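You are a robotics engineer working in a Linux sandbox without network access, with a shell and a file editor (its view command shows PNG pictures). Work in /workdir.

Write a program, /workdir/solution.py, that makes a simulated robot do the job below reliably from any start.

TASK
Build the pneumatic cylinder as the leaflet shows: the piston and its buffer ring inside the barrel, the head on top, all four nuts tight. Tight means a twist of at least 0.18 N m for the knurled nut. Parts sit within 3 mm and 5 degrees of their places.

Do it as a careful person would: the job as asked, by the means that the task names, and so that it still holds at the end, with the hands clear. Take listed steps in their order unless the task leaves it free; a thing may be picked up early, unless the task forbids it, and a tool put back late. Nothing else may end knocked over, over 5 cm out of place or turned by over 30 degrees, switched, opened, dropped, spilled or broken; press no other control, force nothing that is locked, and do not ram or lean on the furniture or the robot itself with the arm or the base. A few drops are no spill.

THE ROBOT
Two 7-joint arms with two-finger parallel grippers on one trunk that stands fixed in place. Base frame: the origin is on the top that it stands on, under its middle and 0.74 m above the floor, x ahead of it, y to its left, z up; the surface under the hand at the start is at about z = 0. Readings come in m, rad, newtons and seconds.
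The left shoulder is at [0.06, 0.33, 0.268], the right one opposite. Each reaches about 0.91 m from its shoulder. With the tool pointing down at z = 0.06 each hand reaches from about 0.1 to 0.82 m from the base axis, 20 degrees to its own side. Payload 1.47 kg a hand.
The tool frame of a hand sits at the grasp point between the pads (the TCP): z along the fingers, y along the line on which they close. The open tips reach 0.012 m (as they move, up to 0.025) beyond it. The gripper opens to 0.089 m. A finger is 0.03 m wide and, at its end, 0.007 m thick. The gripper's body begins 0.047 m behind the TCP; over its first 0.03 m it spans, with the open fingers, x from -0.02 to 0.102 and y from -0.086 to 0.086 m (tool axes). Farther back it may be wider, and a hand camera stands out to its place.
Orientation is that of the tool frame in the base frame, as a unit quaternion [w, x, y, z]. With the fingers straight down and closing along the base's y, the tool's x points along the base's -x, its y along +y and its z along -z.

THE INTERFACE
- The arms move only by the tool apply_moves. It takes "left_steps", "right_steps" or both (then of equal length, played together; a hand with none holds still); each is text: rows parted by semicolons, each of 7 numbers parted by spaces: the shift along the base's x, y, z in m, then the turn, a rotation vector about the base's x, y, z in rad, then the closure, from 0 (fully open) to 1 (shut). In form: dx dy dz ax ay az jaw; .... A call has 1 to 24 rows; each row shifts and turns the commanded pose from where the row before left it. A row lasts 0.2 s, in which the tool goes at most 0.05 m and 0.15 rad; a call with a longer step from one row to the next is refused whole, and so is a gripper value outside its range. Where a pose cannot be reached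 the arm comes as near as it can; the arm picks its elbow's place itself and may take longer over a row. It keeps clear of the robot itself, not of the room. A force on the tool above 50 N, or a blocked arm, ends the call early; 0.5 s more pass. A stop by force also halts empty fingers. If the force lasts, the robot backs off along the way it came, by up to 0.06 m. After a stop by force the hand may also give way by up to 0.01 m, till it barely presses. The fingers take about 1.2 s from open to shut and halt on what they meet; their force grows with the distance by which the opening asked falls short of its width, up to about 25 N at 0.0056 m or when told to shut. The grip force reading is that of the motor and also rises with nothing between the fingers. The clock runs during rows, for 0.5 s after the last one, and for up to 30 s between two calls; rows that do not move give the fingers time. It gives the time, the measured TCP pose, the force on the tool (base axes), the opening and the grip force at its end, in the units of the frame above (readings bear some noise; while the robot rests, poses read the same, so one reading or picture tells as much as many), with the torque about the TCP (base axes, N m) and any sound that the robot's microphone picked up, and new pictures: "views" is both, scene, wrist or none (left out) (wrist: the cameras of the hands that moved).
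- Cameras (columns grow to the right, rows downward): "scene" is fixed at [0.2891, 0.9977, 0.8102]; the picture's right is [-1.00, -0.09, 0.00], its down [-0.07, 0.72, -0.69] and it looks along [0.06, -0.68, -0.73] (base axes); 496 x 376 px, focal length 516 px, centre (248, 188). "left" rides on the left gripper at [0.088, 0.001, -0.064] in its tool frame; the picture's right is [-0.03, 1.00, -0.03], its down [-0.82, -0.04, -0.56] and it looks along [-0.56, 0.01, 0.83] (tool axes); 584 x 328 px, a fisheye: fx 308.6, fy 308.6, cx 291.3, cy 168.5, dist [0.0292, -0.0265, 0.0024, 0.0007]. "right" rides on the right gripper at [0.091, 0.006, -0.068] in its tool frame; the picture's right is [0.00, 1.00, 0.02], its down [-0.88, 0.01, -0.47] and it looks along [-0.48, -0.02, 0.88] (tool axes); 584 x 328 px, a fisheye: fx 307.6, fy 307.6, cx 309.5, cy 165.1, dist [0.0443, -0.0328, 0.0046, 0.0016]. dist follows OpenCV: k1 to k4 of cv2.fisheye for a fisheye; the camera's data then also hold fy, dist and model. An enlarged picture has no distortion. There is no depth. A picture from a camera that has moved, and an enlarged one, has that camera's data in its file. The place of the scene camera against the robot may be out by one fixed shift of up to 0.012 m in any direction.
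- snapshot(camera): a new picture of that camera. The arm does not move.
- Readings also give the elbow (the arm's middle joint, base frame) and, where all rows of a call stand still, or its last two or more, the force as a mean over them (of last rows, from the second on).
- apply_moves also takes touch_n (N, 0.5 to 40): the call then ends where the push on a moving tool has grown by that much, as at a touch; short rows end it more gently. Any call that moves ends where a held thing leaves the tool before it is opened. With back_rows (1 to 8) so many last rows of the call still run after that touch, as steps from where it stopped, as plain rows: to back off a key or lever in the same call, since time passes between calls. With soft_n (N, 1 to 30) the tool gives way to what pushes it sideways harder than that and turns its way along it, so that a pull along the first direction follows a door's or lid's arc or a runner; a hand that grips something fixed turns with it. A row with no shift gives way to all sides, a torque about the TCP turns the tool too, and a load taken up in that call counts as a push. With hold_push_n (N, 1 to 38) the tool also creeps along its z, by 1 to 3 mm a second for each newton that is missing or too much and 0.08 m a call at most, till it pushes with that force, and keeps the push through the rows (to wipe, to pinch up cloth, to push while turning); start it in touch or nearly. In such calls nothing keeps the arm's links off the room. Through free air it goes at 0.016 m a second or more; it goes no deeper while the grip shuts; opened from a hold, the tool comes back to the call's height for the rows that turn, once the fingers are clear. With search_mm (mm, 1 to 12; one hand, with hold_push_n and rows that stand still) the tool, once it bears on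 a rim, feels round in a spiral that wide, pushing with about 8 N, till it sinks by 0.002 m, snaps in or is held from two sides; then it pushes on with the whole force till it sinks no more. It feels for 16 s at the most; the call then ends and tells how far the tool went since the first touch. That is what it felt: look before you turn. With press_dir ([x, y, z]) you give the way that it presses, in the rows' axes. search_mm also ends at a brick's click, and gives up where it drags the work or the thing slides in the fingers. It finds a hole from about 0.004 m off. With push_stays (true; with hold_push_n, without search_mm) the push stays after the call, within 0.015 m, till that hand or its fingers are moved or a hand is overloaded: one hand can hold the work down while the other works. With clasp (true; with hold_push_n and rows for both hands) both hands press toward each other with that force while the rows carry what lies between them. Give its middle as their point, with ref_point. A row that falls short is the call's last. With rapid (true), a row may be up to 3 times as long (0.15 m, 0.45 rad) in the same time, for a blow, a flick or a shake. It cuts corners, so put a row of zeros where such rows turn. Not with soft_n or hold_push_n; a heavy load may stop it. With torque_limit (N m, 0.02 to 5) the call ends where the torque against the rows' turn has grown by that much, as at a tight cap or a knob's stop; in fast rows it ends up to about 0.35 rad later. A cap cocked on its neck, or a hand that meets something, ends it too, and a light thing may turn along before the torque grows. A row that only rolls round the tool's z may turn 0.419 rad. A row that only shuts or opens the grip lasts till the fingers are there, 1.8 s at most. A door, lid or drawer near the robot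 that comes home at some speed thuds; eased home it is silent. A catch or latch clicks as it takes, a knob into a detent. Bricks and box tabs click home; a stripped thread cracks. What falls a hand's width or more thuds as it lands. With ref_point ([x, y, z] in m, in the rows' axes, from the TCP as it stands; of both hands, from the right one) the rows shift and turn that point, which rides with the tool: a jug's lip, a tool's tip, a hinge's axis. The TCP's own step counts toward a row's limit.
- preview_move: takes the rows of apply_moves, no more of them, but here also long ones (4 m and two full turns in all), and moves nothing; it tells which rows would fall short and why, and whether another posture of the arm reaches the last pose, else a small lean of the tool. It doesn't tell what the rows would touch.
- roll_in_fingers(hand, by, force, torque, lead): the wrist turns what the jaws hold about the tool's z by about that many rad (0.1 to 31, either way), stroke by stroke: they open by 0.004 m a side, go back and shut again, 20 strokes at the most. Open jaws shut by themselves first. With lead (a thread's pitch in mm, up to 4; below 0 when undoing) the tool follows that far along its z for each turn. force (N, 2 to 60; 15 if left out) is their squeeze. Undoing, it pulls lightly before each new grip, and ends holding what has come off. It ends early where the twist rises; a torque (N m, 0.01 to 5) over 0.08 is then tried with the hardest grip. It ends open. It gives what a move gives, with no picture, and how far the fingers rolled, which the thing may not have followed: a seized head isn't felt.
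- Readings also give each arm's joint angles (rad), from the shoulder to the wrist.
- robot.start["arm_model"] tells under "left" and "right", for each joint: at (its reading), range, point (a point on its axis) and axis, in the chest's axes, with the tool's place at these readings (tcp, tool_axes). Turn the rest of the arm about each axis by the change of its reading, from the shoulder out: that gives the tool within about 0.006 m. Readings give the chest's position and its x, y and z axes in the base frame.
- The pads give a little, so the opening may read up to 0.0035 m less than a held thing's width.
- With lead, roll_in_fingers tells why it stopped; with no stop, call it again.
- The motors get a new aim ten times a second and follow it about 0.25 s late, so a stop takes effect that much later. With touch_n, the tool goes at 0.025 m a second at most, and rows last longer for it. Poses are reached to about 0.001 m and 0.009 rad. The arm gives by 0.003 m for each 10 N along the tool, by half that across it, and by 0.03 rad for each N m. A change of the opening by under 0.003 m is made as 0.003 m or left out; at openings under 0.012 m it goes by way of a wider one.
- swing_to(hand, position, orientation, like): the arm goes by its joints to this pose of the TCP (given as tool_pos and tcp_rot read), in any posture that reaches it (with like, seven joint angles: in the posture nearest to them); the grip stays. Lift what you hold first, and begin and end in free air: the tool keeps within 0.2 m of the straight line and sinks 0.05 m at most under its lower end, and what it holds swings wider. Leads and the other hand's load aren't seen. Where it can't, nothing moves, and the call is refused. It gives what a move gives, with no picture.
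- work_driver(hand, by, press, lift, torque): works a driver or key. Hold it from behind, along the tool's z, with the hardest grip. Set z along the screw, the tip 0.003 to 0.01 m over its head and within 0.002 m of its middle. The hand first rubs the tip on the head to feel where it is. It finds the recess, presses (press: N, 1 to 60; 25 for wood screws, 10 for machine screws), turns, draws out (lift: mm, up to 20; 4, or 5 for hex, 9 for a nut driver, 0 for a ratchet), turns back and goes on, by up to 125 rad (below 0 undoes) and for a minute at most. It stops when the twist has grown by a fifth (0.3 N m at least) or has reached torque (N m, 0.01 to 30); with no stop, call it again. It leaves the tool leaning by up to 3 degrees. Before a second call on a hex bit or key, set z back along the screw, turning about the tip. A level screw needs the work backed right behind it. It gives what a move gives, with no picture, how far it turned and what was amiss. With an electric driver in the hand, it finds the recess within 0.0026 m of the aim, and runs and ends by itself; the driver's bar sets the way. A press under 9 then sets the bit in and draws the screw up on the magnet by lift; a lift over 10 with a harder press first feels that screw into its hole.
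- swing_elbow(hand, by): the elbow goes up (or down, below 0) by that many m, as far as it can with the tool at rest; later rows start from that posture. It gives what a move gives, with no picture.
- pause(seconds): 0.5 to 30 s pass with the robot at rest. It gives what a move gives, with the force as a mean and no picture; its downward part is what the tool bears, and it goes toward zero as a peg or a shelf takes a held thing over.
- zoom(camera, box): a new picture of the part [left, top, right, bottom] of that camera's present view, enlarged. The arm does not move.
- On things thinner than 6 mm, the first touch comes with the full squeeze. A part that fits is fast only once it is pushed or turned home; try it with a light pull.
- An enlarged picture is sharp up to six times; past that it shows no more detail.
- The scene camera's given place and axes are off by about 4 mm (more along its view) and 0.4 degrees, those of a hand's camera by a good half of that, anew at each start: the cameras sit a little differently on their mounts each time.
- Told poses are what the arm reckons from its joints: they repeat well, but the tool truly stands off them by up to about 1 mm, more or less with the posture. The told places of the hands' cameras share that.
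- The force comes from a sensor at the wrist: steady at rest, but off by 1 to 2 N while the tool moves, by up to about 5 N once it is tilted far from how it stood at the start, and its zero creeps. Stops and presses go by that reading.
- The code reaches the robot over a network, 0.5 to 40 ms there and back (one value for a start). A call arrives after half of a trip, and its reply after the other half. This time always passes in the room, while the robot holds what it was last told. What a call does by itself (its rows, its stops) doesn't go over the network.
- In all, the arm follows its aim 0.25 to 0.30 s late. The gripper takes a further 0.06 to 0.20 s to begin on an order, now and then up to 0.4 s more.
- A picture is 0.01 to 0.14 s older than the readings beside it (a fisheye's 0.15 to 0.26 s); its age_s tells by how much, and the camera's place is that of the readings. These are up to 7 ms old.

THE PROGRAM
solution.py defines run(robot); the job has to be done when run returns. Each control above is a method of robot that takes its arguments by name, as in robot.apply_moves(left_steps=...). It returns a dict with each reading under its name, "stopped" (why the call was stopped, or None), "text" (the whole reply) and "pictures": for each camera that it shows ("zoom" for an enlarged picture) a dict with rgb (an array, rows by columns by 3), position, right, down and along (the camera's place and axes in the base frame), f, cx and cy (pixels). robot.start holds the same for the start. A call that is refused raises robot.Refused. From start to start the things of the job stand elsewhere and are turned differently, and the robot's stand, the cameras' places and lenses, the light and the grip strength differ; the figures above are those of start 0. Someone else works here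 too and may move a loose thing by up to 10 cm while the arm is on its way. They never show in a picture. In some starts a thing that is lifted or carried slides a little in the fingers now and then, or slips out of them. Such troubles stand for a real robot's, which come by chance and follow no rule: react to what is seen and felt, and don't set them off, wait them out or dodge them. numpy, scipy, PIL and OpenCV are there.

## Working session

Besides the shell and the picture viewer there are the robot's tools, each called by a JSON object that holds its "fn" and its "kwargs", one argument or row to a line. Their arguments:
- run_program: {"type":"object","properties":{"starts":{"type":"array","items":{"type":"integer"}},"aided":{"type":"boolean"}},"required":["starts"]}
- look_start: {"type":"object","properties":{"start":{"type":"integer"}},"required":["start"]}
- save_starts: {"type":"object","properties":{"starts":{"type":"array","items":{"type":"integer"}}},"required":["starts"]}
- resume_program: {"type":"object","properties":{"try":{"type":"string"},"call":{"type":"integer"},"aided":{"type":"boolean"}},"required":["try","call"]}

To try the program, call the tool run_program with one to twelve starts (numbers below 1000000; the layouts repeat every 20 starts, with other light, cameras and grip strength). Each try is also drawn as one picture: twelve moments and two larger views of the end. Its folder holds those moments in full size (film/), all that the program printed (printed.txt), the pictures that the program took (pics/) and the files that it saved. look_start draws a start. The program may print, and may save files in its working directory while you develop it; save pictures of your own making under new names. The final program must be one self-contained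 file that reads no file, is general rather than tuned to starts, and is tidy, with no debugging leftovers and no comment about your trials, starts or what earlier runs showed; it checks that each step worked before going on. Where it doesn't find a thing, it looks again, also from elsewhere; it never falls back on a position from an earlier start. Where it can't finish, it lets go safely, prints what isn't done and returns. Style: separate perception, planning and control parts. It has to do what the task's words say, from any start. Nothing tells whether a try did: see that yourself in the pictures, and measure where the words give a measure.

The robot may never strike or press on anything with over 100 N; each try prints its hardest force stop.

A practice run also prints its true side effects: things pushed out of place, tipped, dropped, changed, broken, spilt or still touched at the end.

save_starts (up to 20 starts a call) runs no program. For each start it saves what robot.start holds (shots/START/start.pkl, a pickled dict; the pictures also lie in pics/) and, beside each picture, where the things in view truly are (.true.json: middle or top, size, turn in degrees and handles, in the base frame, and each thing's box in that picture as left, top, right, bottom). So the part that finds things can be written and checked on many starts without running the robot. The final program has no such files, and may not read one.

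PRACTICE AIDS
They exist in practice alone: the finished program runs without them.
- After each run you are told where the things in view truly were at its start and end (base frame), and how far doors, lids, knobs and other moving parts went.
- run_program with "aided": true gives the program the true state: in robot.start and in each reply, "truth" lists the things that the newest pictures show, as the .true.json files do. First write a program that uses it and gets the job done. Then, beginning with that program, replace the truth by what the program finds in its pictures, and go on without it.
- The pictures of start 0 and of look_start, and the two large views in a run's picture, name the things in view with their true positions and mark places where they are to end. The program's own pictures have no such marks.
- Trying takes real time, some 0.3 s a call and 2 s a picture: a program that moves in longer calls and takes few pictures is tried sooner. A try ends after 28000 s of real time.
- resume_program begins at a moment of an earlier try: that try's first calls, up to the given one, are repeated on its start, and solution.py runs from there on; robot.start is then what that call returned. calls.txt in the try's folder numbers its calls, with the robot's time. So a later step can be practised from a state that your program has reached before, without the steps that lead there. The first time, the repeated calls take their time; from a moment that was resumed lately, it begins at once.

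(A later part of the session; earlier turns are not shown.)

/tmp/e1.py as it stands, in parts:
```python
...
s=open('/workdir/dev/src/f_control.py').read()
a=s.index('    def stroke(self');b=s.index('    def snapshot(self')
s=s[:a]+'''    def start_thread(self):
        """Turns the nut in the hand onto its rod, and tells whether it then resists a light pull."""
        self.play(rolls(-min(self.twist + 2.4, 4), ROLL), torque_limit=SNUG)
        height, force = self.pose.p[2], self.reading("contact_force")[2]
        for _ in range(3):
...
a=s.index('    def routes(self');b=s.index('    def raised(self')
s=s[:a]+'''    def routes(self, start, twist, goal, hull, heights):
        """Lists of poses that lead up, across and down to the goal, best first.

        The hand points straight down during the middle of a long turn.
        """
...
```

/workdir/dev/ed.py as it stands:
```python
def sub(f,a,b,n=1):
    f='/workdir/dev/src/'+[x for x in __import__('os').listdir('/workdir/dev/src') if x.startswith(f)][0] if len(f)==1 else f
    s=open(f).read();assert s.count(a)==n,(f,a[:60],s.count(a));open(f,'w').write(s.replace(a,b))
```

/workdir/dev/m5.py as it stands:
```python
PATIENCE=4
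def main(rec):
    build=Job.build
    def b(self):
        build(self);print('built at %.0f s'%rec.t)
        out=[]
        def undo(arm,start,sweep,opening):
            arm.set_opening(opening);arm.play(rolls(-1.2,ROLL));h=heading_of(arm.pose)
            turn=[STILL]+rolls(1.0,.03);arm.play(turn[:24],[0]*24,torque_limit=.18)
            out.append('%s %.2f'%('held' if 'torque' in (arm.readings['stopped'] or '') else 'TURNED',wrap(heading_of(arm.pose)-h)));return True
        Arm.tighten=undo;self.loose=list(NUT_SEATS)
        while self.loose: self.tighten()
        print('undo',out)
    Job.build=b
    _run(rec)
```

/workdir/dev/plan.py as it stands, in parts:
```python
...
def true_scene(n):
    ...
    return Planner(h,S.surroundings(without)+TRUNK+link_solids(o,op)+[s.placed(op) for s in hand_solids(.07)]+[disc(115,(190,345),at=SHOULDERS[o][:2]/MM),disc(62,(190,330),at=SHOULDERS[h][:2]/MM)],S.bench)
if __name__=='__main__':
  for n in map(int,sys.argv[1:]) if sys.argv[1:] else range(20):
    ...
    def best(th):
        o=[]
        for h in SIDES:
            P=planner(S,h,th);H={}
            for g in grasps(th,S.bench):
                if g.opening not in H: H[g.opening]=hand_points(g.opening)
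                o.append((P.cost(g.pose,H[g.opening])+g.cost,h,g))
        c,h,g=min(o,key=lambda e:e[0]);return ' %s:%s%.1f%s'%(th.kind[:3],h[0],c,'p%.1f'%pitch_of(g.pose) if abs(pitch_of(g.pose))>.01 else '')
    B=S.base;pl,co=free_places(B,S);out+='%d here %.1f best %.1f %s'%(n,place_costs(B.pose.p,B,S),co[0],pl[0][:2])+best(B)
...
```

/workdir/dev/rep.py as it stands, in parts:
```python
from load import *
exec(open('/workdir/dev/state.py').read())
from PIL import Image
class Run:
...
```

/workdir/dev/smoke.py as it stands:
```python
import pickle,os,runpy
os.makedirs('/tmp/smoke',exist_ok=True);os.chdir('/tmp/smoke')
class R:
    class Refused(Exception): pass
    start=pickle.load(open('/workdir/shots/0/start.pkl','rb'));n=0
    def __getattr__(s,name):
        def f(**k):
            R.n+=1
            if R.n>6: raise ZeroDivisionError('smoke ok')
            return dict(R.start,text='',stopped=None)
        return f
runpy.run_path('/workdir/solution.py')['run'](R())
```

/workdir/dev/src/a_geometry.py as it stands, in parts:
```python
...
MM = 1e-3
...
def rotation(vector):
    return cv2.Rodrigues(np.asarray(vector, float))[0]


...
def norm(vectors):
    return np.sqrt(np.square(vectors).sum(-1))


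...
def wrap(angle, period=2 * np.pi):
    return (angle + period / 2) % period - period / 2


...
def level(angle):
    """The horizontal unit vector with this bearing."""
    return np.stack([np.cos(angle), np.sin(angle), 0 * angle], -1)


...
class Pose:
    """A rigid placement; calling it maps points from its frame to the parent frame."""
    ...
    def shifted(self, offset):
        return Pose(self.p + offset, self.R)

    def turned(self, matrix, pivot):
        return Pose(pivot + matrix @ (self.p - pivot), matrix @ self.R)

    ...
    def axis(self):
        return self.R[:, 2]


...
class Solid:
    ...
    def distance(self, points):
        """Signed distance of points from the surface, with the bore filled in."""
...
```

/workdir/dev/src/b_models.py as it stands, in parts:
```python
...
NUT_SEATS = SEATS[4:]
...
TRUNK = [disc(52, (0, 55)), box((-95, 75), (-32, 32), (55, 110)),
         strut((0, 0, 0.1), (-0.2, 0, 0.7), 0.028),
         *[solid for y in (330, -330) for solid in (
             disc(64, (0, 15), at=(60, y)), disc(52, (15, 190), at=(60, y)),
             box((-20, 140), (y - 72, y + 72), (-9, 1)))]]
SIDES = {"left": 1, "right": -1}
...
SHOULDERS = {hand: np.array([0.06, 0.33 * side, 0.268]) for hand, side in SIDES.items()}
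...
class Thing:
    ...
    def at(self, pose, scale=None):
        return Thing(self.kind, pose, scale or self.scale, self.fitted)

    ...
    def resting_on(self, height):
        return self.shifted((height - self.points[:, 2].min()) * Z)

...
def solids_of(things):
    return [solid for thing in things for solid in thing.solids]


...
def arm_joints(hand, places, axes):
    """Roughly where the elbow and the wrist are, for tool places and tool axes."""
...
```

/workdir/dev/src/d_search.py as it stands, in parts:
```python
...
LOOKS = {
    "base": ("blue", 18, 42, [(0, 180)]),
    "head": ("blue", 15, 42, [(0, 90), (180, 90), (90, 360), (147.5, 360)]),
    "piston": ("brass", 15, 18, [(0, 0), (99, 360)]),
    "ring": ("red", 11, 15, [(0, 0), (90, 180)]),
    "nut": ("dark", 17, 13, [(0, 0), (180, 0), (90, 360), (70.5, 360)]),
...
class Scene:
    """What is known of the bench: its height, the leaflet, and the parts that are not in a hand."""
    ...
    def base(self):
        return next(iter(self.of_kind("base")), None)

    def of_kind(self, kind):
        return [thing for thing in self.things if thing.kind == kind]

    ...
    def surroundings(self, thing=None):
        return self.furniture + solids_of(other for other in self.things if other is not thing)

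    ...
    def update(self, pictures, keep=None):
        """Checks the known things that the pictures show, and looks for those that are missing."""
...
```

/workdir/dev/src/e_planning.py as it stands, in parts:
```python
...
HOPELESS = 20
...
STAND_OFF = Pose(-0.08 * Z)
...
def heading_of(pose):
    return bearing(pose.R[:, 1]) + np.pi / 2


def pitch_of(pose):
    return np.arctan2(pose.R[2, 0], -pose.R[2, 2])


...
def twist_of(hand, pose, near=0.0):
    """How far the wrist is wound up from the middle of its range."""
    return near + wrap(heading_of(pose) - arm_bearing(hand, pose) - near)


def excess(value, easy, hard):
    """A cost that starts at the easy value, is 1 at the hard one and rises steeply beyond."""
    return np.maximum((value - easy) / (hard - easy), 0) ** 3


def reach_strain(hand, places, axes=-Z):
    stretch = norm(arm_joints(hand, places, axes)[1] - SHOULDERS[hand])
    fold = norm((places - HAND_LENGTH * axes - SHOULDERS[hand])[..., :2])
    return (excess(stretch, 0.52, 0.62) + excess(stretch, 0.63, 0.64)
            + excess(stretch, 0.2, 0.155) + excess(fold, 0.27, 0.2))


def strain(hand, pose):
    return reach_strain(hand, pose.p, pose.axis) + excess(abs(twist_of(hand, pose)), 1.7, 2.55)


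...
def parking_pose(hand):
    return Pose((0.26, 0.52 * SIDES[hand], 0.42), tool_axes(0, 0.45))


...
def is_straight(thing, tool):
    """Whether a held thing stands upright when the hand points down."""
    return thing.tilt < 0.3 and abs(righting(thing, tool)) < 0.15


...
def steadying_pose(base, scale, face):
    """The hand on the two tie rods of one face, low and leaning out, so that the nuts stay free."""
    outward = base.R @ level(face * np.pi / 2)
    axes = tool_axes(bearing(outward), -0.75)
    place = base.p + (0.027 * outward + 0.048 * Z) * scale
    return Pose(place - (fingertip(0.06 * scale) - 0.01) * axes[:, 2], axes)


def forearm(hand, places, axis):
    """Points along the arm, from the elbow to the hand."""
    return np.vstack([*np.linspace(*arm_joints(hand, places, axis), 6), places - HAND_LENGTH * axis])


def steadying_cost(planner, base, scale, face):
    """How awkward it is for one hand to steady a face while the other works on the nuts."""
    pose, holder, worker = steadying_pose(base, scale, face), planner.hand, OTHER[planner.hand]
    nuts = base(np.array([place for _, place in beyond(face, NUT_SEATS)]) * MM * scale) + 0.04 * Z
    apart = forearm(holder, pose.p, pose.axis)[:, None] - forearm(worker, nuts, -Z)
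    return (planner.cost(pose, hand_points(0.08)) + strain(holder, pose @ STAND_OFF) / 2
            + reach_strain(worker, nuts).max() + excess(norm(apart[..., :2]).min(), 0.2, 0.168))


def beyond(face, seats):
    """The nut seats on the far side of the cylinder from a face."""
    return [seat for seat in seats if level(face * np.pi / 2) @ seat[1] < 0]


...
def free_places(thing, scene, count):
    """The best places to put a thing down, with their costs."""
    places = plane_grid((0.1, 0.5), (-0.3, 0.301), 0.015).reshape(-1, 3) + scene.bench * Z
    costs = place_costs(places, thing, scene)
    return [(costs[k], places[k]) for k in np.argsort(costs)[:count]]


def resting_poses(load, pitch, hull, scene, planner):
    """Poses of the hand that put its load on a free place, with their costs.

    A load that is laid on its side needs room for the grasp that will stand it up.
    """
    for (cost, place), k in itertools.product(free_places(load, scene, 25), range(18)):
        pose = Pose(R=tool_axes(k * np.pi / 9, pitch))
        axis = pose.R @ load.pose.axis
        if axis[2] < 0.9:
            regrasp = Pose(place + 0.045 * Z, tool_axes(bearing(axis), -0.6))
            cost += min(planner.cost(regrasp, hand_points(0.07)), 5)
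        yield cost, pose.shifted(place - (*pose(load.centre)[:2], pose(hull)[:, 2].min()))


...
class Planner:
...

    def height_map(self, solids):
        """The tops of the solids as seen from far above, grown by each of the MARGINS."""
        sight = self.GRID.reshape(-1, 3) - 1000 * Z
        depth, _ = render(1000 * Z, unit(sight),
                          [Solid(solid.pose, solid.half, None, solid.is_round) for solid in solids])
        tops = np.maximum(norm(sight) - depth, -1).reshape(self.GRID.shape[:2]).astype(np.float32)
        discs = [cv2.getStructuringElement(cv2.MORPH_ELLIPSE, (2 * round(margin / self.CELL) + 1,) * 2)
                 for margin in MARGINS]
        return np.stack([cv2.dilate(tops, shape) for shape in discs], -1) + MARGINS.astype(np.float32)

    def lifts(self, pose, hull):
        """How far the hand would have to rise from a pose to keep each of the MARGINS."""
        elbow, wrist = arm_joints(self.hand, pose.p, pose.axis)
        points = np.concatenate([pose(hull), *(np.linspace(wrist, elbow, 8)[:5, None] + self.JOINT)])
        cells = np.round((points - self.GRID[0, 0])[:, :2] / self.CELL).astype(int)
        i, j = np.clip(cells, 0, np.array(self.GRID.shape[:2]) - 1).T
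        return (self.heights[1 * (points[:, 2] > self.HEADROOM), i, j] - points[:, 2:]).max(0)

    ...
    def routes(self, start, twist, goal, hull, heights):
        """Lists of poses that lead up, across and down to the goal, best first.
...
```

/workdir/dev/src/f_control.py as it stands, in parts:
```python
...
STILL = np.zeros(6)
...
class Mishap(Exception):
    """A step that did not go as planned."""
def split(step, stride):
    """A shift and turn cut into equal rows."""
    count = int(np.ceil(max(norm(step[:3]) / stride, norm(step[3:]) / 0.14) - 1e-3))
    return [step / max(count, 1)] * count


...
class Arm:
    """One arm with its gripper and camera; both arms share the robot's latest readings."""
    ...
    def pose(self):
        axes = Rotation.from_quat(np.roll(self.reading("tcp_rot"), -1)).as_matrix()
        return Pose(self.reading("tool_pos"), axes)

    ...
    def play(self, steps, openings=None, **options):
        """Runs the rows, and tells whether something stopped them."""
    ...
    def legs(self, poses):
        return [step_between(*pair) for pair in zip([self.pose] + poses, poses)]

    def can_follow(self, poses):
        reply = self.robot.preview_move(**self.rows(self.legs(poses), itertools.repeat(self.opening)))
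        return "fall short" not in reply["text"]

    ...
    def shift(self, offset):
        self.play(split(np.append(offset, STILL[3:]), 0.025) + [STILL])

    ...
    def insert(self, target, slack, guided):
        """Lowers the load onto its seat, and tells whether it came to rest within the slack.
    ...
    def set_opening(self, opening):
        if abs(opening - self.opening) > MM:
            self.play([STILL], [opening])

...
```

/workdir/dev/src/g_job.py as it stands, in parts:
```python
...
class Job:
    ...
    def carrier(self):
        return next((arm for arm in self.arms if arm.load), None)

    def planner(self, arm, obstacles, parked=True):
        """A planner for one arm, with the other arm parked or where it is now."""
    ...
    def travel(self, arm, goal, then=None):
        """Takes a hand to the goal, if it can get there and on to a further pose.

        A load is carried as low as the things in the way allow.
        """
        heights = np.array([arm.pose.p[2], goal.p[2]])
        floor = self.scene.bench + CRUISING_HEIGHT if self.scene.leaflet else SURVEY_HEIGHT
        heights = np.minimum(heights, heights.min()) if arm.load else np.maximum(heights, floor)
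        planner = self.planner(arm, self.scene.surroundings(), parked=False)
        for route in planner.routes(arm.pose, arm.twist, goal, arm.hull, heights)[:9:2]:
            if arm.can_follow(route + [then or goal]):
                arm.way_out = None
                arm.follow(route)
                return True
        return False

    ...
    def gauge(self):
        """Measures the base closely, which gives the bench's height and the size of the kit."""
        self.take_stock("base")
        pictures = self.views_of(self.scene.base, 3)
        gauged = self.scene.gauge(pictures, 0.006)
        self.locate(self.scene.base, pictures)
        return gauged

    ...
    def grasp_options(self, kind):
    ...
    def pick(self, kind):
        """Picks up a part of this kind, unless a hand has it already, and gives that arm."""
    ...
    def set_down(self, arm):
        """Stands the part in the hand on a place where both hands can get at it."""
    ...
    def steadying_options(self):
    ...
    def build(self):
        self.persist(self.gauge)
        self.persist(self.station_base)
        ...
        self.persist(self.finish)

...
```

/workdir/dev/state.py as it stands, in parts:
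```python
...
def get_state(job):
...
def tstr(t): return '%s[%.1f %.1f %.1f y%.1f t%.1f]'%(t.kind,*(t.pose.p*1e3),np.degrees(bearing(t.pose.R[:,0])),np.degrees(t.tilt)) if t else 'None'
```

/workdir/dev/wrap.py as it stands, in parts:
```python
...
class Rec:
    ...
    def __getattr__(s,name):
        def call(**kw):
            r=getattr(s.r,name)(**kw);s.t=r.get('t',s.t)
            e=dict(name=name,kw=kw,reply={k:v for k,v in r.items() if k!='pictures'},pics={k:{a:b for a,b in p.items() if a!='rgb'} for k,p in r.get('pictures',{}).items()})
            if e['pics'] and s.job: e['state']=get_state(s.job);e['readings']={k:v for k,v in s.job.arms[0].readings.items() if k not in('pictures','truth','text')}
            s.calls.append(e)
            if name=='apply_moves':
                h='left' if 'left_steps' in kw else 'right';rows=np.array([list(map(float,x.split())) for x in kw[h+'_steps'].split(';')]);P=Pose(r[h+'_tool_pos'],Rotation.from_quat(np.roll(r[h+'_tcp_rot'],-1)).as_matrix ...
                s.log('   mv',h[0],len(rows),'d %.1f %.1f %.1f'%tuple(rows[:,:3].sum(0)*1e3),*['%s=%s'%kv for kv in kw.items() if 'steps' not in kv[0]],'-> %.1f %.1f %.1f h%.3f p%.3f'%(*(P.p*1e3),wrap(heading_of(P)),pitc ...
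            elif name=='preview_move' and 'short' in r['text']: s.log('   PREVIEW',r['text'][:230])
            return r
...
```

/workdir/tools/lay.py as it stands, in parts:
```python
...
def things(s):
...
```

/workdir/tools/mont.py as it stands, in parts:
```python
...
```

```bash
cd /workdir && cat > /tmp/e.py <<'EOF'
import sys;sys.path.insert(0,'/workdir/dev')
from ed import sub
sub('g','range(min(len(options) + bool(options), 15))','range(min(len(options), 15))')
sub('g',' if other is not option] or options',' if other is not option]')
EOF
python /tmp/e.py; cat > dev/mock.py <<'EOF'
"""planning-only stand-in for the robot: mock.py first last dropchance [verbose]"""
from plan import *
import load,io,contextlib
exec(open('/workdir/dev/state.py').read())
class Robot:
    class Refused(Exception): pass
    def __init__(s):
        s.start=pickle.load(open('/workdir/shots/0/start.pkl','rb'));s.P={h:parking_pose(h) for h in SIDES};s.tw={h:twist_of(h,s.P[h]) for h in SIDES};s.g={h:.089 for h in SIDES};s.w={h:0 for h in SIDES};s.rows=0;s.start.update(s.reply())
    def reply(s):
        r=dict(stopped=None,text='')
        for h in SIDES: r.update({h+'_tool_pos':s.P[h].p,h+'_tcp_rot':np.roll(Rotation.from_matrix(s.P[h].R).as_quat(),1),h+'_finger_gap':max(s.g[h],s.w[h]),h+'_joint angles':[0]*6+[s.tw[h]*SIDES[h]]})
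        return r
    def walk(s,kw):
        h='left' if 'left_steps' in kw else 'right';P,tw,ok=s.P[h],s.tw[h],True
        for row in kw[h+'_steps'].split(';'):
            r=np.array(row.split(),float);P=Pose(P.p+r[:3],rotation(r[3:6])@P.R);tw=twist_of(h,P,tw);st=norm(arm_joints(h,P.p,P.axis)[1]-SHOULDERS[h])
            ok&=abs(tw)<3.0 and .14<st<.645
        return h,P,tw,ok,(1-r[6])*.089
    def preview_move(s,**kw): return dict(text='' if s.walk(kw)[3] else 'fall short')
    def apply_moves(s,**kw):
        h,s.P[h],s.tw[h],_,s.g[h]=s.walk(kw);return s.reply()
    def swing_to(s,hand,position,**k): s.P[hand]=parking_pose(hand);s.tw[hand]=twist_of(hand,s.P[hand]);EV.append('SWING');return s.reply()
def clash(t,S,m=0.): return min(s.distance(t.points).min() for s in solids_of([o for o in S.things if o is not t]+[S.leaflet])+TRUNK)<m
def layout(n,rng):
    S=true_scene(n%20);S.sized=True
    if n>=20:
        T=Pose(np.append(rng.normal(0,.012,2),0),rotation(rng.normal(0,.12)*Z));M=np.diag([1,-1,1.]) if rng.random()<.5 else np.eye(3);N=np.diag([M[1,1],1,1])
        mv=lambda t:t.at(T@Pose(M@t.pose.p,M@t.pose.R@N))
        S.leaflet=mv(S.leaflet);S.things=[mv(t) for t in S.things]
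        for _ in range(12):
            i,j=rng.choice(len(S.things),2,replace=False);old=list(S.things);a,b=old[i],old[j]
            S.things[i]=a.at(Pose(b.pose.p,rotation(rng.uniform(0,7)*Z)));S.things[j]=b.at(Pose(a.pose.p,rotation(rng.uniform(0,7)*Z)))
            if clash(S.things[i],S,.025) or clash(S.things[j],S,.025): S.things=old
    return S
def shut_on(s,w,rough=False): s.robot.w[s.hand]=w;s.set_opening(0);return True
def lower_to(s,t,f,o=0): s.shift((t.p[2]-s.pose.p[2])*Z);return 0.
Arm.shut_on=shut_on;Arm.lower_to=lower_to;Arm.start_thread=Arm.run_down=Arm.tighten=lambda *a:True
_lg=Arm.let_go
def let_go(s,*a): _lg(s,*a);s.robot.w[s.hand]=0
Arm.let_go=let_go
Job.close_up=lambda *a:None;Job.overviews=lambda s:setattr(s.scene,'in_hand',s.carrier and s.carrier.load.kind);Job.check_load=lambda s,a:is_straight(a.held,a.pose)
Scene.update=Scene.review=lambda *a,**k:None;Scene.measure=lambda s,t,*a:t;Scene.gap=lambda *a:0.;Scene.gauge=lambda *a:True
_follow=Arm.follow;_ap=Job.approach
def follow(s,route):
    if s.load and s.load.kind!='base' and len(DROPS)<4 and RNG.random()<CHANCE:
        S=JOB.scene;k=RNG.integers(0,len(route)-1);s.play(sum((split(l,.03) for l in s.legs(route[:k+1])),[])+[STILL]);h=s.held
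        tilts=LOOKS[h.kind][3];tilt=tilts[RNG.integers(len(tilts)) if RNG.random()<.3 else RNG.integers(1,len(tilts))][0]
        t=h.at(Pose(R=rotation(RNG.uniform(0,7)*Z)@rotation(np.radians(tilt)*Y)));t=t.shifted(h.centre-t.centre).resting_on(S.bench)
        for r in np.arange(0,.3,.001):
            u=t.shifted(r*level(RNG.uniform(0,7)))
            if not clash(u,S,.002): break
        d=.003*level(RNG.uniform(0,7))
        for _ in range(RNG.integers(30)):
            if not clash(u.shifted(d),S,.002): u=u.shifted(d)
        S.things.append(u);DROPS.append(u);EV.append('drop:'+u.kind+'%d'%tilt);s.robot.w[s.hand]=0;s.load,s.way_out=None,(.2*Z,Z);raise Mishap('slip')
    _follow(s,route)
def approach(s,options,aim):
    try: o=_ap(s,options,aim)
    except Mishap as m:
        if 'slip' not in str(m):
            EV.append('NO:'+aim.split()[-1]+'(%d)'%sum(o.cost<HOPELESS for o in options));pickle.dump(get_state(s),open('/tmp/mock_%d.pkl'%N,'wb'))
            if sum(e.startswith('NO') for e in EV)>3: raise RuntimeError
        raise
    if aim=='a free place': EV.append('put:'+o.arm.load.kind+'%d'%len(o.arm.load.fitted)*(o.arm.load.kind=='base'))
    elif 'rods' in aim or o.cost>4 and 'see' not in aim: EV.append('%s%.1f%s'%(aim.split()[-1],o.cost,'R'*getattr(o.purpose,'rough',0)))
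    return o
Arm.follow=follow;Job.approach=approach
if __name__=='__main__':
    CHANCE=float(sys.argv[3]);good=0
    for N in range(int(sys.argv[1]),int(sys.argv[2])):
        RNG=np.random.default_rng(N);EV=[];DROPS=[];JOB=Job(Robot());JOB.scene=layout(N,RNG);t0=time.time();ok='ok'
        with contextlib.redirect_stdout(io.StringIO()):
            try: JOB.build()
            except (Mishap,RuntimeError): ok='FAIL '+tstr(DROPS[-1] if DROPS else None)
        print(N,ok,'%.0fs'%(time.time()-t0),*EV,JOB.scene.base and JOB.scene.base.pose.p[:2],flush=True)
EOF
cd dev; export OMP_NUM_THREADS=1; timeout 570 python mock.py 0 20 0
```

```text
0 ok 52s put:base0 put:nut rods0.7 rods1.7 put:base8 rods1.0 [ 0.22  -0.045]
1 ok 50s put:base0 put:nut rods0.0 rods1.0 put:base8 rods1.1 [0.265 0.075]
2 ok 42s put:base0 rods0.1 rods1.9 [0.445 0.18 ]
3 ok 53s put:base0 rods0.0 rods1.2 put:base8 rods1.0 [0.295 0.075]
4 FAIL None 77s NO:place(1832) NO:place(1832) NO:place(1832) NO:place(1832) None
5 ok 39s put:base0 rods0.0 rods1.0 [ 0.34 -0.15]
6 ok 48s put:base0 nut4.2 put:nut nut6.0 put:nut rods0.3 rods2.2 rods2.5 [0.28  0.165]
7 ok 47s put:base0 put:ring rods0.0 rods1.4 rods1.8 [0.265 0.105]
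8 ok 47s put:base0 put:nut put:nut rods0.0 rods0.3 [ 0.34  -0.075]
9 ok 49s put:base0 rods0.0 rods1.1 put:base8 rods1.0 [ 0.28 -0.  ]
10 ok 41s put:base0 put:nut rods0.0 rods0.9 [0.355 0.195]
```

```bash
cd /workdir/dev && export OMP_NUM_THREADS=1 && cat > /tmp/a.py <<'EOF'
import sys;sys.path.insert(0,'/workdir/dev')
from mock import *
J=Job(Robot());pl=[J.planner(a,[]) for a in J.arms]
for x,y in((.22,0),(.28,0),(.34,0),(.28,.08),(.28,-.08)):
    print(x,y)
    o=['','','']
    for d in range(-150,91,15):
        b=Pose((x,y,0),rotation(np.radians(d)*Z));p=steadying_pose(b,1,0);nuts=b(np.array([q for _,q in beyond(0,NUT_SEATS)])*MM)+.04*Z
        ap=norm((forearm('right',p.p,p.axis)[:,None]-forearm('left',nuts,-Z))[...,:2]).min()
        o[0]+='%6.1f'%min(99,steadying_cost(pl[1],b,1,0));o[1]+='%6.0f'%(ap*1e3);o[2]+='%6.0f'%(1e3*norm(arm_joints('right',(p@STAND_OFF).p,p.axis)[1]-SHOULDERS['right']))
    print(*o,sep='\n')
print(''.join('%6d'%d for d in range(-150,91,15)))
# real holds
from rep import Run
import re
M=pickle.load(open('/workdir/shots/0/start.pkl','rb'))['arm_model']
def fk(h,q):
    m=M[h];T=Pose();out=[]
    for a,p,ax,v in zip(m['at'],m['point'],m['axis'],q):
        out.append(T(p)+.268*Z);T=T@Pose().turned(rotation(np.array(ax)*(v-a)),np.array(p))
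    return out
for d in sorted(glob.glob('/workdir/runs/02[38]_*')):
    R=Run(d.split('/')[-1])
    for m in re.finditer(r'(\d+) \d+ +approach the tie rods: (\w+)',open(d+'/log.txt').read()):
        r=R.calls[int(m[1])]['reply'];h=m[2];q=r[h+'_joint angles'];P=Pose(r[h+'_tool_pos'],Rotation.from_quat(np.roll(r[h+'_tcp_rot'],-1)).as_matrix());f=fk(h,q);e,w=arm_joints(h,P.p,P.axis)
        print(d[-7:],h[0],P.p[:2],'%4.0f'%np.degrees(wrap(heading_of(P))),'stretch %.0f %.0f'%(1e3*norm(f[4]-SHOULDERS[h]),1e3*norm(w-SHOULDERS[h])),'werr %.0f eerr %.0f'%(1e3*norm(f[4]-w),1e3*norm(f[3]-e)),np.round(q[3:6],1))
EOF
python /tmp/a.py
```

```text
0.22 0
  99.0  16.5  99.0  26.4   8.6   0.3   0.0   0.0   0.0   0.2   3.7  20.2  63.6  99.0  99.0  99.0  99.0
   231   231   231   231   231   231   231   225   208   181   151   113    72    29    15     3     8
   137    82    60    65   104   167   235   302   365   423   472   513   544   564   573   571   557
0.28 0
   2.9  12.8  18.0   7.5   0.6   0.0   0.0   0.0   0.0   0.8   7.7  34.0  96.3  99.0  99.0  99.0  99.0
   226   231   231   231   231   231   231   220   199   170   137    96    53    12    19    17    15
   131    94    88   108   159   224   292   358   420   475   522   559   585   600   603   594   574
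0.34 0
   2.4   8.8   6.1   1.0   0.0   0.0   0.0   0.0   0.0   2.0  12.9  49.4  99.0  99.0  99.0  99.0  99.0
   218   231   231   231   231   231   229   215   192   160   125    83    39    23    20    22    26
   145   124   128   160   215   281   350   416   476   529   573   606   629   639   636   622   595
0.28 0.08
   0.3   2.0   7.3   2.9   0.5   0.0   0.0   0.0   0.0   0.0   2.6  16.3  55.8  99.0  99.0  99.0  99.0
   216   231   231   231   231   231   231   229   214   190   156   120    80    38    35     1     9
   211   169   155   164   199   255   321   389   455   515   568   611   643   664   672   667   649
0.28 -0.08
  99.0  99.0  99.0  21.4   2.3   0.0   0.0   0.0   0.5   5.8  25.2  71.4  99.0  99.0  99.0  99.0  99.0
   231   223   231   231   231   231   221   201   175   142   106    67    26    17     7    21    21
    53    32    36    81   147   215   281   342   397   445   484   513   532   540   537   523   499
  -150  -135  -120  -105   -90   -75   -60   -45   -30   -15     0    15    30    45    60    75    90
_start1 r [0.221 0.019]  -69 stretch 261 220 werr 68 eerr 59 [2.7 1.5 0.8]
_start1 l [0.272 0.133]   21 stretch 343 335 werr 32 eerr 11 [2.4 0.5 1.3]
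_start1 l [0.28  0.131]   72 stretch 224 204 werr 45 eerr 26 [2.9 0.9 0.9]
start13 r [ 0.298 -0.221]  -58 stretch 277 265 werr 38 eerr 12 [2.7 0.6 1.2]
start13 r [ 0.297 -0.22 ]  -58 stretch 276 264 werr 39 eerr 12 [2.7 0.7 1.2]
start13 r [ 0.299 -0.22 ]  -58 stretch 280 268 werr 37 eerr 11 [2.7 0.6 1.2]
_start2 l [0.467 0.231]   66 stretch 420 410 werr 36 eerr 6 [2.1 0.7 1.2]
_start2 l [0.471 0.231]   64 stretch 429 420 werr 35 eerr 7 [2.1 0.6 1.2]
_start2 r [0.393 0.072] -116 stretch 340 304 werr 78 eerr 322 [2.4 2.1 1.1]
_start8 r [ 0.335 -0.158]  -93 stretch 191 192 werr 6 eerr 222 [ 3.  -0.   0.3]
_start8 l [0.344 0.016]   87 stretch 256 256 werr 3 eerr 194 [2.7 0.1 0.1]
start12 l [0.344 0.31 ]  109 stretch 218 195 werr 47 eerr 15 [2.9 1.  1. ]
start12 l [0.347 0.208]   54 stretch 334 323 werr 38 eerr 11 [2.5 0.6 1.2]
start12 l [0.347 0.207]   54 stretch 334 324 werr 37 eerr 11 [2.5 0.6 1.2]
start12 l [0.347 0.208]   54 stretch 334 323 werr 37 eerr 11 [2.5 0.6 1.2]
start15 r [ 0.237 -0.142]  -80 stretch 162 134 werr 50 eerr 37 [3.1 1.2 1.1]
_start9 r [0.233 0.033]  -78 stretch 267 217 werr 79 eerr 24 [2.7 1.6 0.5]
_start9 r [0.303 0.138]   14 stretch 592 592 werr 5 eerr 45 [1.2 0.1 1.6]
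_start9 r [0.303 0.139]   14 stretch 592 592 werr 5 eerr 43 [1.2 0.1 1.6]
_start9 r [0.303 0.138]   14 stretch 590 590 werr 7 eerr 40 [1.3 0.2 1.6]
```

```bash
cd /workdir/dev && export OMP_NUM_THREADS=1 && cat > /tmp/e.py <<'EOF'
import sys;sys.path.insert(0,'/workdir/dev')
from ed import sub
sub('g','''                    cost = steadying_cost(planner, base.pose, base.scale, face) + 2 - len(nuts)
''','''                    cost = (steadying_cost(planner, base.pose, base.scale, face)
                            + 3 * (len(nuts) < min(len(self.loose), 2)))
''')
sub('g','self.steadying_options()) > 3:','self.steadying_options()) > 2:')
sub('g','self.scene, 100)','self.scene, 50)',2)
sub('e','(-0.3, 0.301), 0.015)','(-0.3, 0.301), 0.02)')
sub('e','free_places(load, scene, 25)','free_places(load, scene, 20)')
sub('e','''    nuts = base(''','''    if strain(holder, pose) > 5:
        return np.inf
    nuts = base(''')
EOF
python /tmp/e.py; cat > /tmp/a.py <<'EOF'
import sys;sys.path.insert(0,'/workdir/dev')
from mock import *
import mock
mock.CHANCE=0;mock.N=4;mock.RNG=np.random.default_rng(4);mock.EV=[];mock.DROPS=[];J=mock.JOB=Job(Robot());J.scene=layout(4,mock.RNG)
for o in sorted(J.grasp_options('base'),key=lambda o:o.cost)[:12:2]: print(o.arm.hand,o.cost,o.pose.p,pitch_of(o.pose),norm(arm_joints(o.arm.hand,o.pose.p,o.pose.axis)[1]-SHOULDERS[o.arm.hand]))
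a=J.pick('base');print(a.pose.p,norm(arm_joints(a.hand,a.pose.p,a.pose.axis)[1]-SHOULDERS[a.hand]))
EOF
python /tmp/a.py; grep -A8 -m1 "approach the base" ../runs/028_start4/log.txt | cut -c1-130
```

```text
left 1.841551928757054 [ 0.156 -0.169  0.094] 0.0 0.43782140066651215
right 3.1228117008490632 [ 0.153 -0.173  0.096] -0.3 0.20159126069017144
left 3.589446709585368 [ 0.153 -0.173  0.096] -0.3 0.3946916311787139
right 3.7128729025006777 [ 0.121 -0.213  0.097] -0.6 0.22088233363978532
left 3.8894467095853678 [ 0.153 -0.173  0.096] -0.3 0.3946916311787139
right 4.0128729025006775 [ 0.121 -0.213  0.097] -0.6 0.22088233363978532
[ 0.136 -0.194  0.129] 0.46627443496087695
36 64   approach the base: right cost 1.91 pitch 0.00
39 64   confirm base[139.9 -190.4 -9.4 y141.6 t0.0] moved 0.1 -0.2 -0.3 score 0.81
40 66    mv r 1 d 0.0 0.0 0.0 -> 157.2 -169.2 156.2 h0.904 p0.002 j7 -0.25 F 0.0 0.3 -0.2 T 0.0 g 78.0  
41 66    mv r 1 d -0.7 0.0 0.0 -> 156.1 -169.0 156.2 h0.907 p0.002 j7 -0.25 F -0.4 -0.1 0.1 T 0.0 g 78.0  
42 70    mv r 16 d 0.0 0.0 -63.4 touch_n=5 -> 156.4 -169.1 93.7 h0.907 p0.002 j7 -0.17 F -0.2 -0.2 -0.3 T 0.0 g 78.0  
43 72    mv r 1 d 0.0 0.0 0.0 -> 156.5 -169.0 93.8 h0.907 p0.001 j7 -0.17 F 0.2 0.6 -0.1 T -0.04 g 59.2  
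44 73    mv r 3 d -20.2 -25.4 20.5 -> 154.3 -172.2 94.1 h0.904 p0.001 j7 -0.16 F 0.0 0.2 -2.2 T -0.01 g 59.2  REACH
45 74    mv r 2 d 0.0 0.0 15.0 -> 154.2 -172.0 110.9 h0.904 p0.002 j7 -0.16 F -0.1 0.2 -5.4 T 0.0 g 59.2  
45 74 > set_down
```

```bash
cd /workdir/dev && export OMP_NUM_THREADS=1 && cat > /tmp/e.py <<'EOF'
import sys;sys.path.insert(0,'/workdir/dev')
from ed import sub
sub('e','excess(stretch, 0.2, 0.155)','excess(stretch, 0.18, 0.15)')
sub('e','strain(holder, pose @ STAND_OFF) / 2','strain(holder, pose @ STAND_OFF)')
sub('g','''        for route in planner.routes(arm.pose, arm.twist, goal, arm.hull, heights)[:9:2]:
''','''        journey = arm.pose, arm.twist, goal, arm.hull, heights
        for route in (planner.routes(*journey) or planner.without_overhead().routes(*journey))[:9:2]:
''')
sub('e','''    def height_map(self, solids):''','''    def without_overhead(self):
        """Leaves it to the robot to keep its arms apart, for where they are close already."""
        self.heights[1] = self.heights[0]
        return self

    def height_map(self, solids):''')
sub('/workdir/dev/mock.py',"o.cost>4 and","(o.cost>4 or abs(pitch_of(o.pose))>.1) and")
EOF
python /tmp/e.py; timeout 575 python mock.py 0 20 0
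```

```text
0 ok 39s put:base0 nut3.1 put:nut rods0.7 put:base8 rods0.0 [0.22 0.06]
1 ok 38s put:base0 nut3.6 put:nut rods0.0 put:base8 rods0.0 [0.24 0.02]
2 ok 39s put:base0 rods0.0 put:base8 rods0.0 [0.28 0.04]
3 ok 39s put:base0 rods0.0 rods1.9 [0.24 0.02]
4 FAIL None 58s NO:place(921) NO:place(921) NO:place(921) NO:place(921) None
5 ok 33s put:base0 rods0.1 rods0.5 [ 0.34 -0.16]
6 ok 41s put:base0 nut4.2 put:nut nut6.0 put:nut rods0.0 put:base8 rods0.0 [0.26 0.08]
7 ok 46s put:base0 ring3.6 put:ring rods0.0 put:base8 rods0.0 nut4.5 [0.26 0.02]
8 ok 48s put:base0 nut3.2 put:nut nut3.4 put:nut rods0.0 rods0.2 [ 0.36 -0.06]
9 ok 42s put:base0 rods0.0 put:base8 rods0.0 [ 0.28 -0.  ]
10 ok 40s put:base0 nut3.9 put:nut rods0.0 rods0.3 [0.36 0.2 ]
11 ok 45s put:base0 piston3.0 put:piston head3.1 put:head nut3.0 put:nut rods0.0 rods0.5 [ 0.3  -0.04]
12 ok 40s put:base0 rods0.0 put:base8 rods0.0 [0.26 0.1 ]
```

```bash
cd /workdir/dev && export OMP_NUM_THREADS=1 && cat > /tmp/a.py <<'EOF'
import sys;sys.path.insert(0,'/workdir/dev')
from mock import *
import mock
mock.CHANCE=0;mock.N=4;mock.RNG=np.random.default_rng(4);mock.EV=[];mock.DROPS=[];J=mock.JOB=Job(Robot());J.scene=layout(4,mock.RNG)
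a=J.pick('base');pl=J.planner(a,J.scene.surroundings(),False)
print(pl.lifts(a.pose,a.hull),pl.without_overhead().lifts(a.pose,a.hull),a.twist)
ad=Job.travel
def t(s,arm,goal,then=None):
    r=pl.routes(arm.pose,arm.twist,goal,arm.hull,np.array([.12,.12]));print(goal.p,len(r),[arm.can_follow(x) for x in r[:3]],r and [p.p for p in r[0][:3]]);raise SystemExit
Job.travel=t
J.set_down(a)
EOF
python /tmp/a.py
```

```text
[0.413 0.396 0.383 0.37 ] [ 0.009 -0.018 -0.018 -0.018] 2.3336958615725587
[0.235 0.002 0.136] 28 [True, True, True] [array([ 0.136, -0.194,  0.138]), array([ 0.149, -0.17 ,  0.138]), array([ 0.161, -0.145,  0.12 ])]
```

```bash
cd /workdir/dev && export OMP_NUM_THREADS=1 && cat > /tmp/e.py <<'EOF'
import sys;sys.path.insert(0,'/workdir/dev')
from ed import sub
sub('e','excess(stretch, 0.18, 0.15)','excess(stretch - 0.12 * (1 + axes[2]), 0.15, 0.12)')
sub('e','''def reach_strain(hand, places, axes=-Z):
''','''def reach_strain(hand, places, axes=-Z):
    """The cost of an arm that is stretched or folded; a leaning hand allows less folding."""
''')
sub('/workdir/dev/mock.py',".14<st",".10+.12*(1+P.axis[2])<st")
EOF
python /tmp/e.py; (python mock.py 0 20 0 > /tmp/mock0.txt 2>&1; python mock.py 20 80 .25 > /tmp/mock1.txt 2>&1) & 
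cd /workdir; python dev/build.py dev dev/m5.py && python dev/smoke.py | tail -2; sleep 420; cat /tmp/mock0.txt
```

```text
2147 lines
ZeroDivisionError: smoke ok

0 ok 41s put:base0 rods0.7 put:base8 rods0.0 [0.22 0.06]
1 ok 41s put:base0 nut3.6 put:nut rods0.0 put:base8 rods0.0 [0.24 0.02]
2 ok 42s put:base0 rods0.0 put:base8 rods0.0 [0.26 0.02]
3 ok 44s put:base0 rods0.0 put:base8 rods0.0 [0.24 0.04]
4 FAIL None 62s NO:place(922) NO:place(922) NO:place(922) NO:place(922) None
5 ok 38s put:base0 rods0.0 rods1.3 [ 0.34 -0.16]
6 ok 46s put:base0 nut4.2 put:nut nut6.0 put:nut rods0.0 put:base8 rods0.0 [0.26 0.08]
7 ok 45s put:base0 ring3.4 put:ring rods0.0 put:base8 rods0.0 nut4.5 [0.26 0.02]
8 ok 41s put:base0 nut3.1 put:nut rods0.0 rods0.4 [ 0.34 -0.08]
```

```bash
cd /workdir/dev && pkill -f "mock.py 0"; sleep 1; pkill -f mock.py; export OMP_NUM_THREADS=1 && cat > /tmp/a.py <<'EOF'
import sys;sys.path.insert(0,'/workdir/dev')
from mock import *
import mock
def new(n):
    mock.CHANCE=0;mock.N=n;mock.RNG=np.random.default_rng(n);mock.EV=[];mock.DROPS=[];J=mock.JOB=Job(Robot());J.scene=layout(n,mock.RNG);return J
for n,k in((1,'nut'),(6,'nut'),(7,'ring'),(8,'nut')):
    J=new(n);O=J.grasp_options(k)
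    for t in J.scene.of_kind(k):
        b=min((o for o in O if o.purpose.thing is t),key=lambda o:o.cost)
        if abs(pitch_of(b.pose))>.1:
            print(n,tstr(t),'%.1f'%b.cost,b.arm.hand,'near %.0f'%(1e3*min(s.distance(t.centre) for s in J.scene.surroundings(t)+TRUNK)),tstr(J.scene.leaflet))
            for a in J.arms:
                o=min((o for o in O if o.purpose.thing is t and o.arm is a and abs(pitch_of(o.pose))<.1),key=lambda o:o.cost);print('   ',a.hand,'%.1f strain %.1f'%(o.cost,strain(a.hand,o.pose)))
J=new(4);J.gauge()
a=J.pick('base');pl=J.planner(a,J.scene.surroundings(),False)
print(a.hand,pitch_of(a.pose),pl.lifts(a.pose,a.hull),pl.without_overhead().lifts(a.pose,a.hull),a.twist,norm(arm_joints(a.hand,a.pose.p,a.pose.axis)[1]-SHOULDERS[a.hand]))
EOF
python /tmp/a.py
```

```text
1 nut[332.0 -95.0 -2.0 y-128.0 t0.0] 3.9 right near 36 leaflet[506.8 81.6 -2.0 y-139.0 t0.0]
    left inf strain 0.0
    right inf strain 0.0
6 nut[35.0 -80.0 -6.0 y-30.0 t0.0] 6.6 right near 35 leaflet[420.8 30.7 -6.0 y-136.0 t0.0]
    left inf strain 0.1
    right inf strain 0.0
6 nut[93.0 -39.0 -6.0 y57.0 t0.0] 4.6 right near 49 leaflet[420.8 30.7 -6.0 y-136.0 t0.0]
    left inf strain 0.0
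    right inf strain 1.5
7 ring[141.0 -205.0 -2.0 y151.0 t0.0] 3.5 right near 53 leaflet[539.2 -87.4 -2.0 y-42.0 t0.0]
    left inf strain 0.0
    right inf strain 21.9
8 nut[220.0 -354.0 -7.0 y-63.0 t0.0] 4.6 left near 37 leaflet[480.3 -102.8 -7.0 y-92.0 t0.0]
    left inf strain 4.0
    right 15.5 strain 13.3
left -1.8735588013194946e-06 [0.413 0.396 0.383 0.37 ] [ 0.009 -0.018 -0.018 -0.018] 2.3336958615725587 0.46627443496087695
```

```bash
cd /workdir/dev && export OMP_NUM_THREADS=1 && cat > /tmp/e.py <<'EOF'
import sys;sys.path.insert(0,'/workdir/dev')
from ed import sub
sub('g','''        journey = arm.pose, arm.twist, goal, arm.hull, heights
        for route in (planner.routes(*journey) or planner.without_overhead().routes(*journey))[:9:2]:
''','''        if planner.lifts(arm.pose, arm.hull)[-1] > 0.15:
            planner.ignore_overhead()
        for route in planner.routes(arm.pose, arm.twist, goal, arm.hull, heights)[:9:2]:
''')
sub('e','def without_overhead','def ignore_overhead')
sub('e','''        self.heights[1] = self.heights[0]
        return self
''','''        self.heights[1] = self.heights[0]
''')
EOF
python /tmp/e.py; python mock.py 4 5 0; cd /workdir; python dev/build.py dev dev/m5.py && python dev/smoke.py | tail -2; sed -i 's/PATIENCE=4/PATIENCE=6/' dev/m5.py; python dev/build.py dev dev/m5.py; cd dev; (nice -n 19 python mock.py 9 20 0 > /tmp/mock0.txt 2>&1; nice -n 19 python mock.py 20 80 .25 > /tmp/mock1.txt 2>&1) >/dev/null 2>&1 &
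```

```text
4 ok 45s put:base0 rods0.0 put:base8 rods0.0 [0.28 0.  ]
2147 lines
ZeroDivisionError: smoke ok

2147 lines
```

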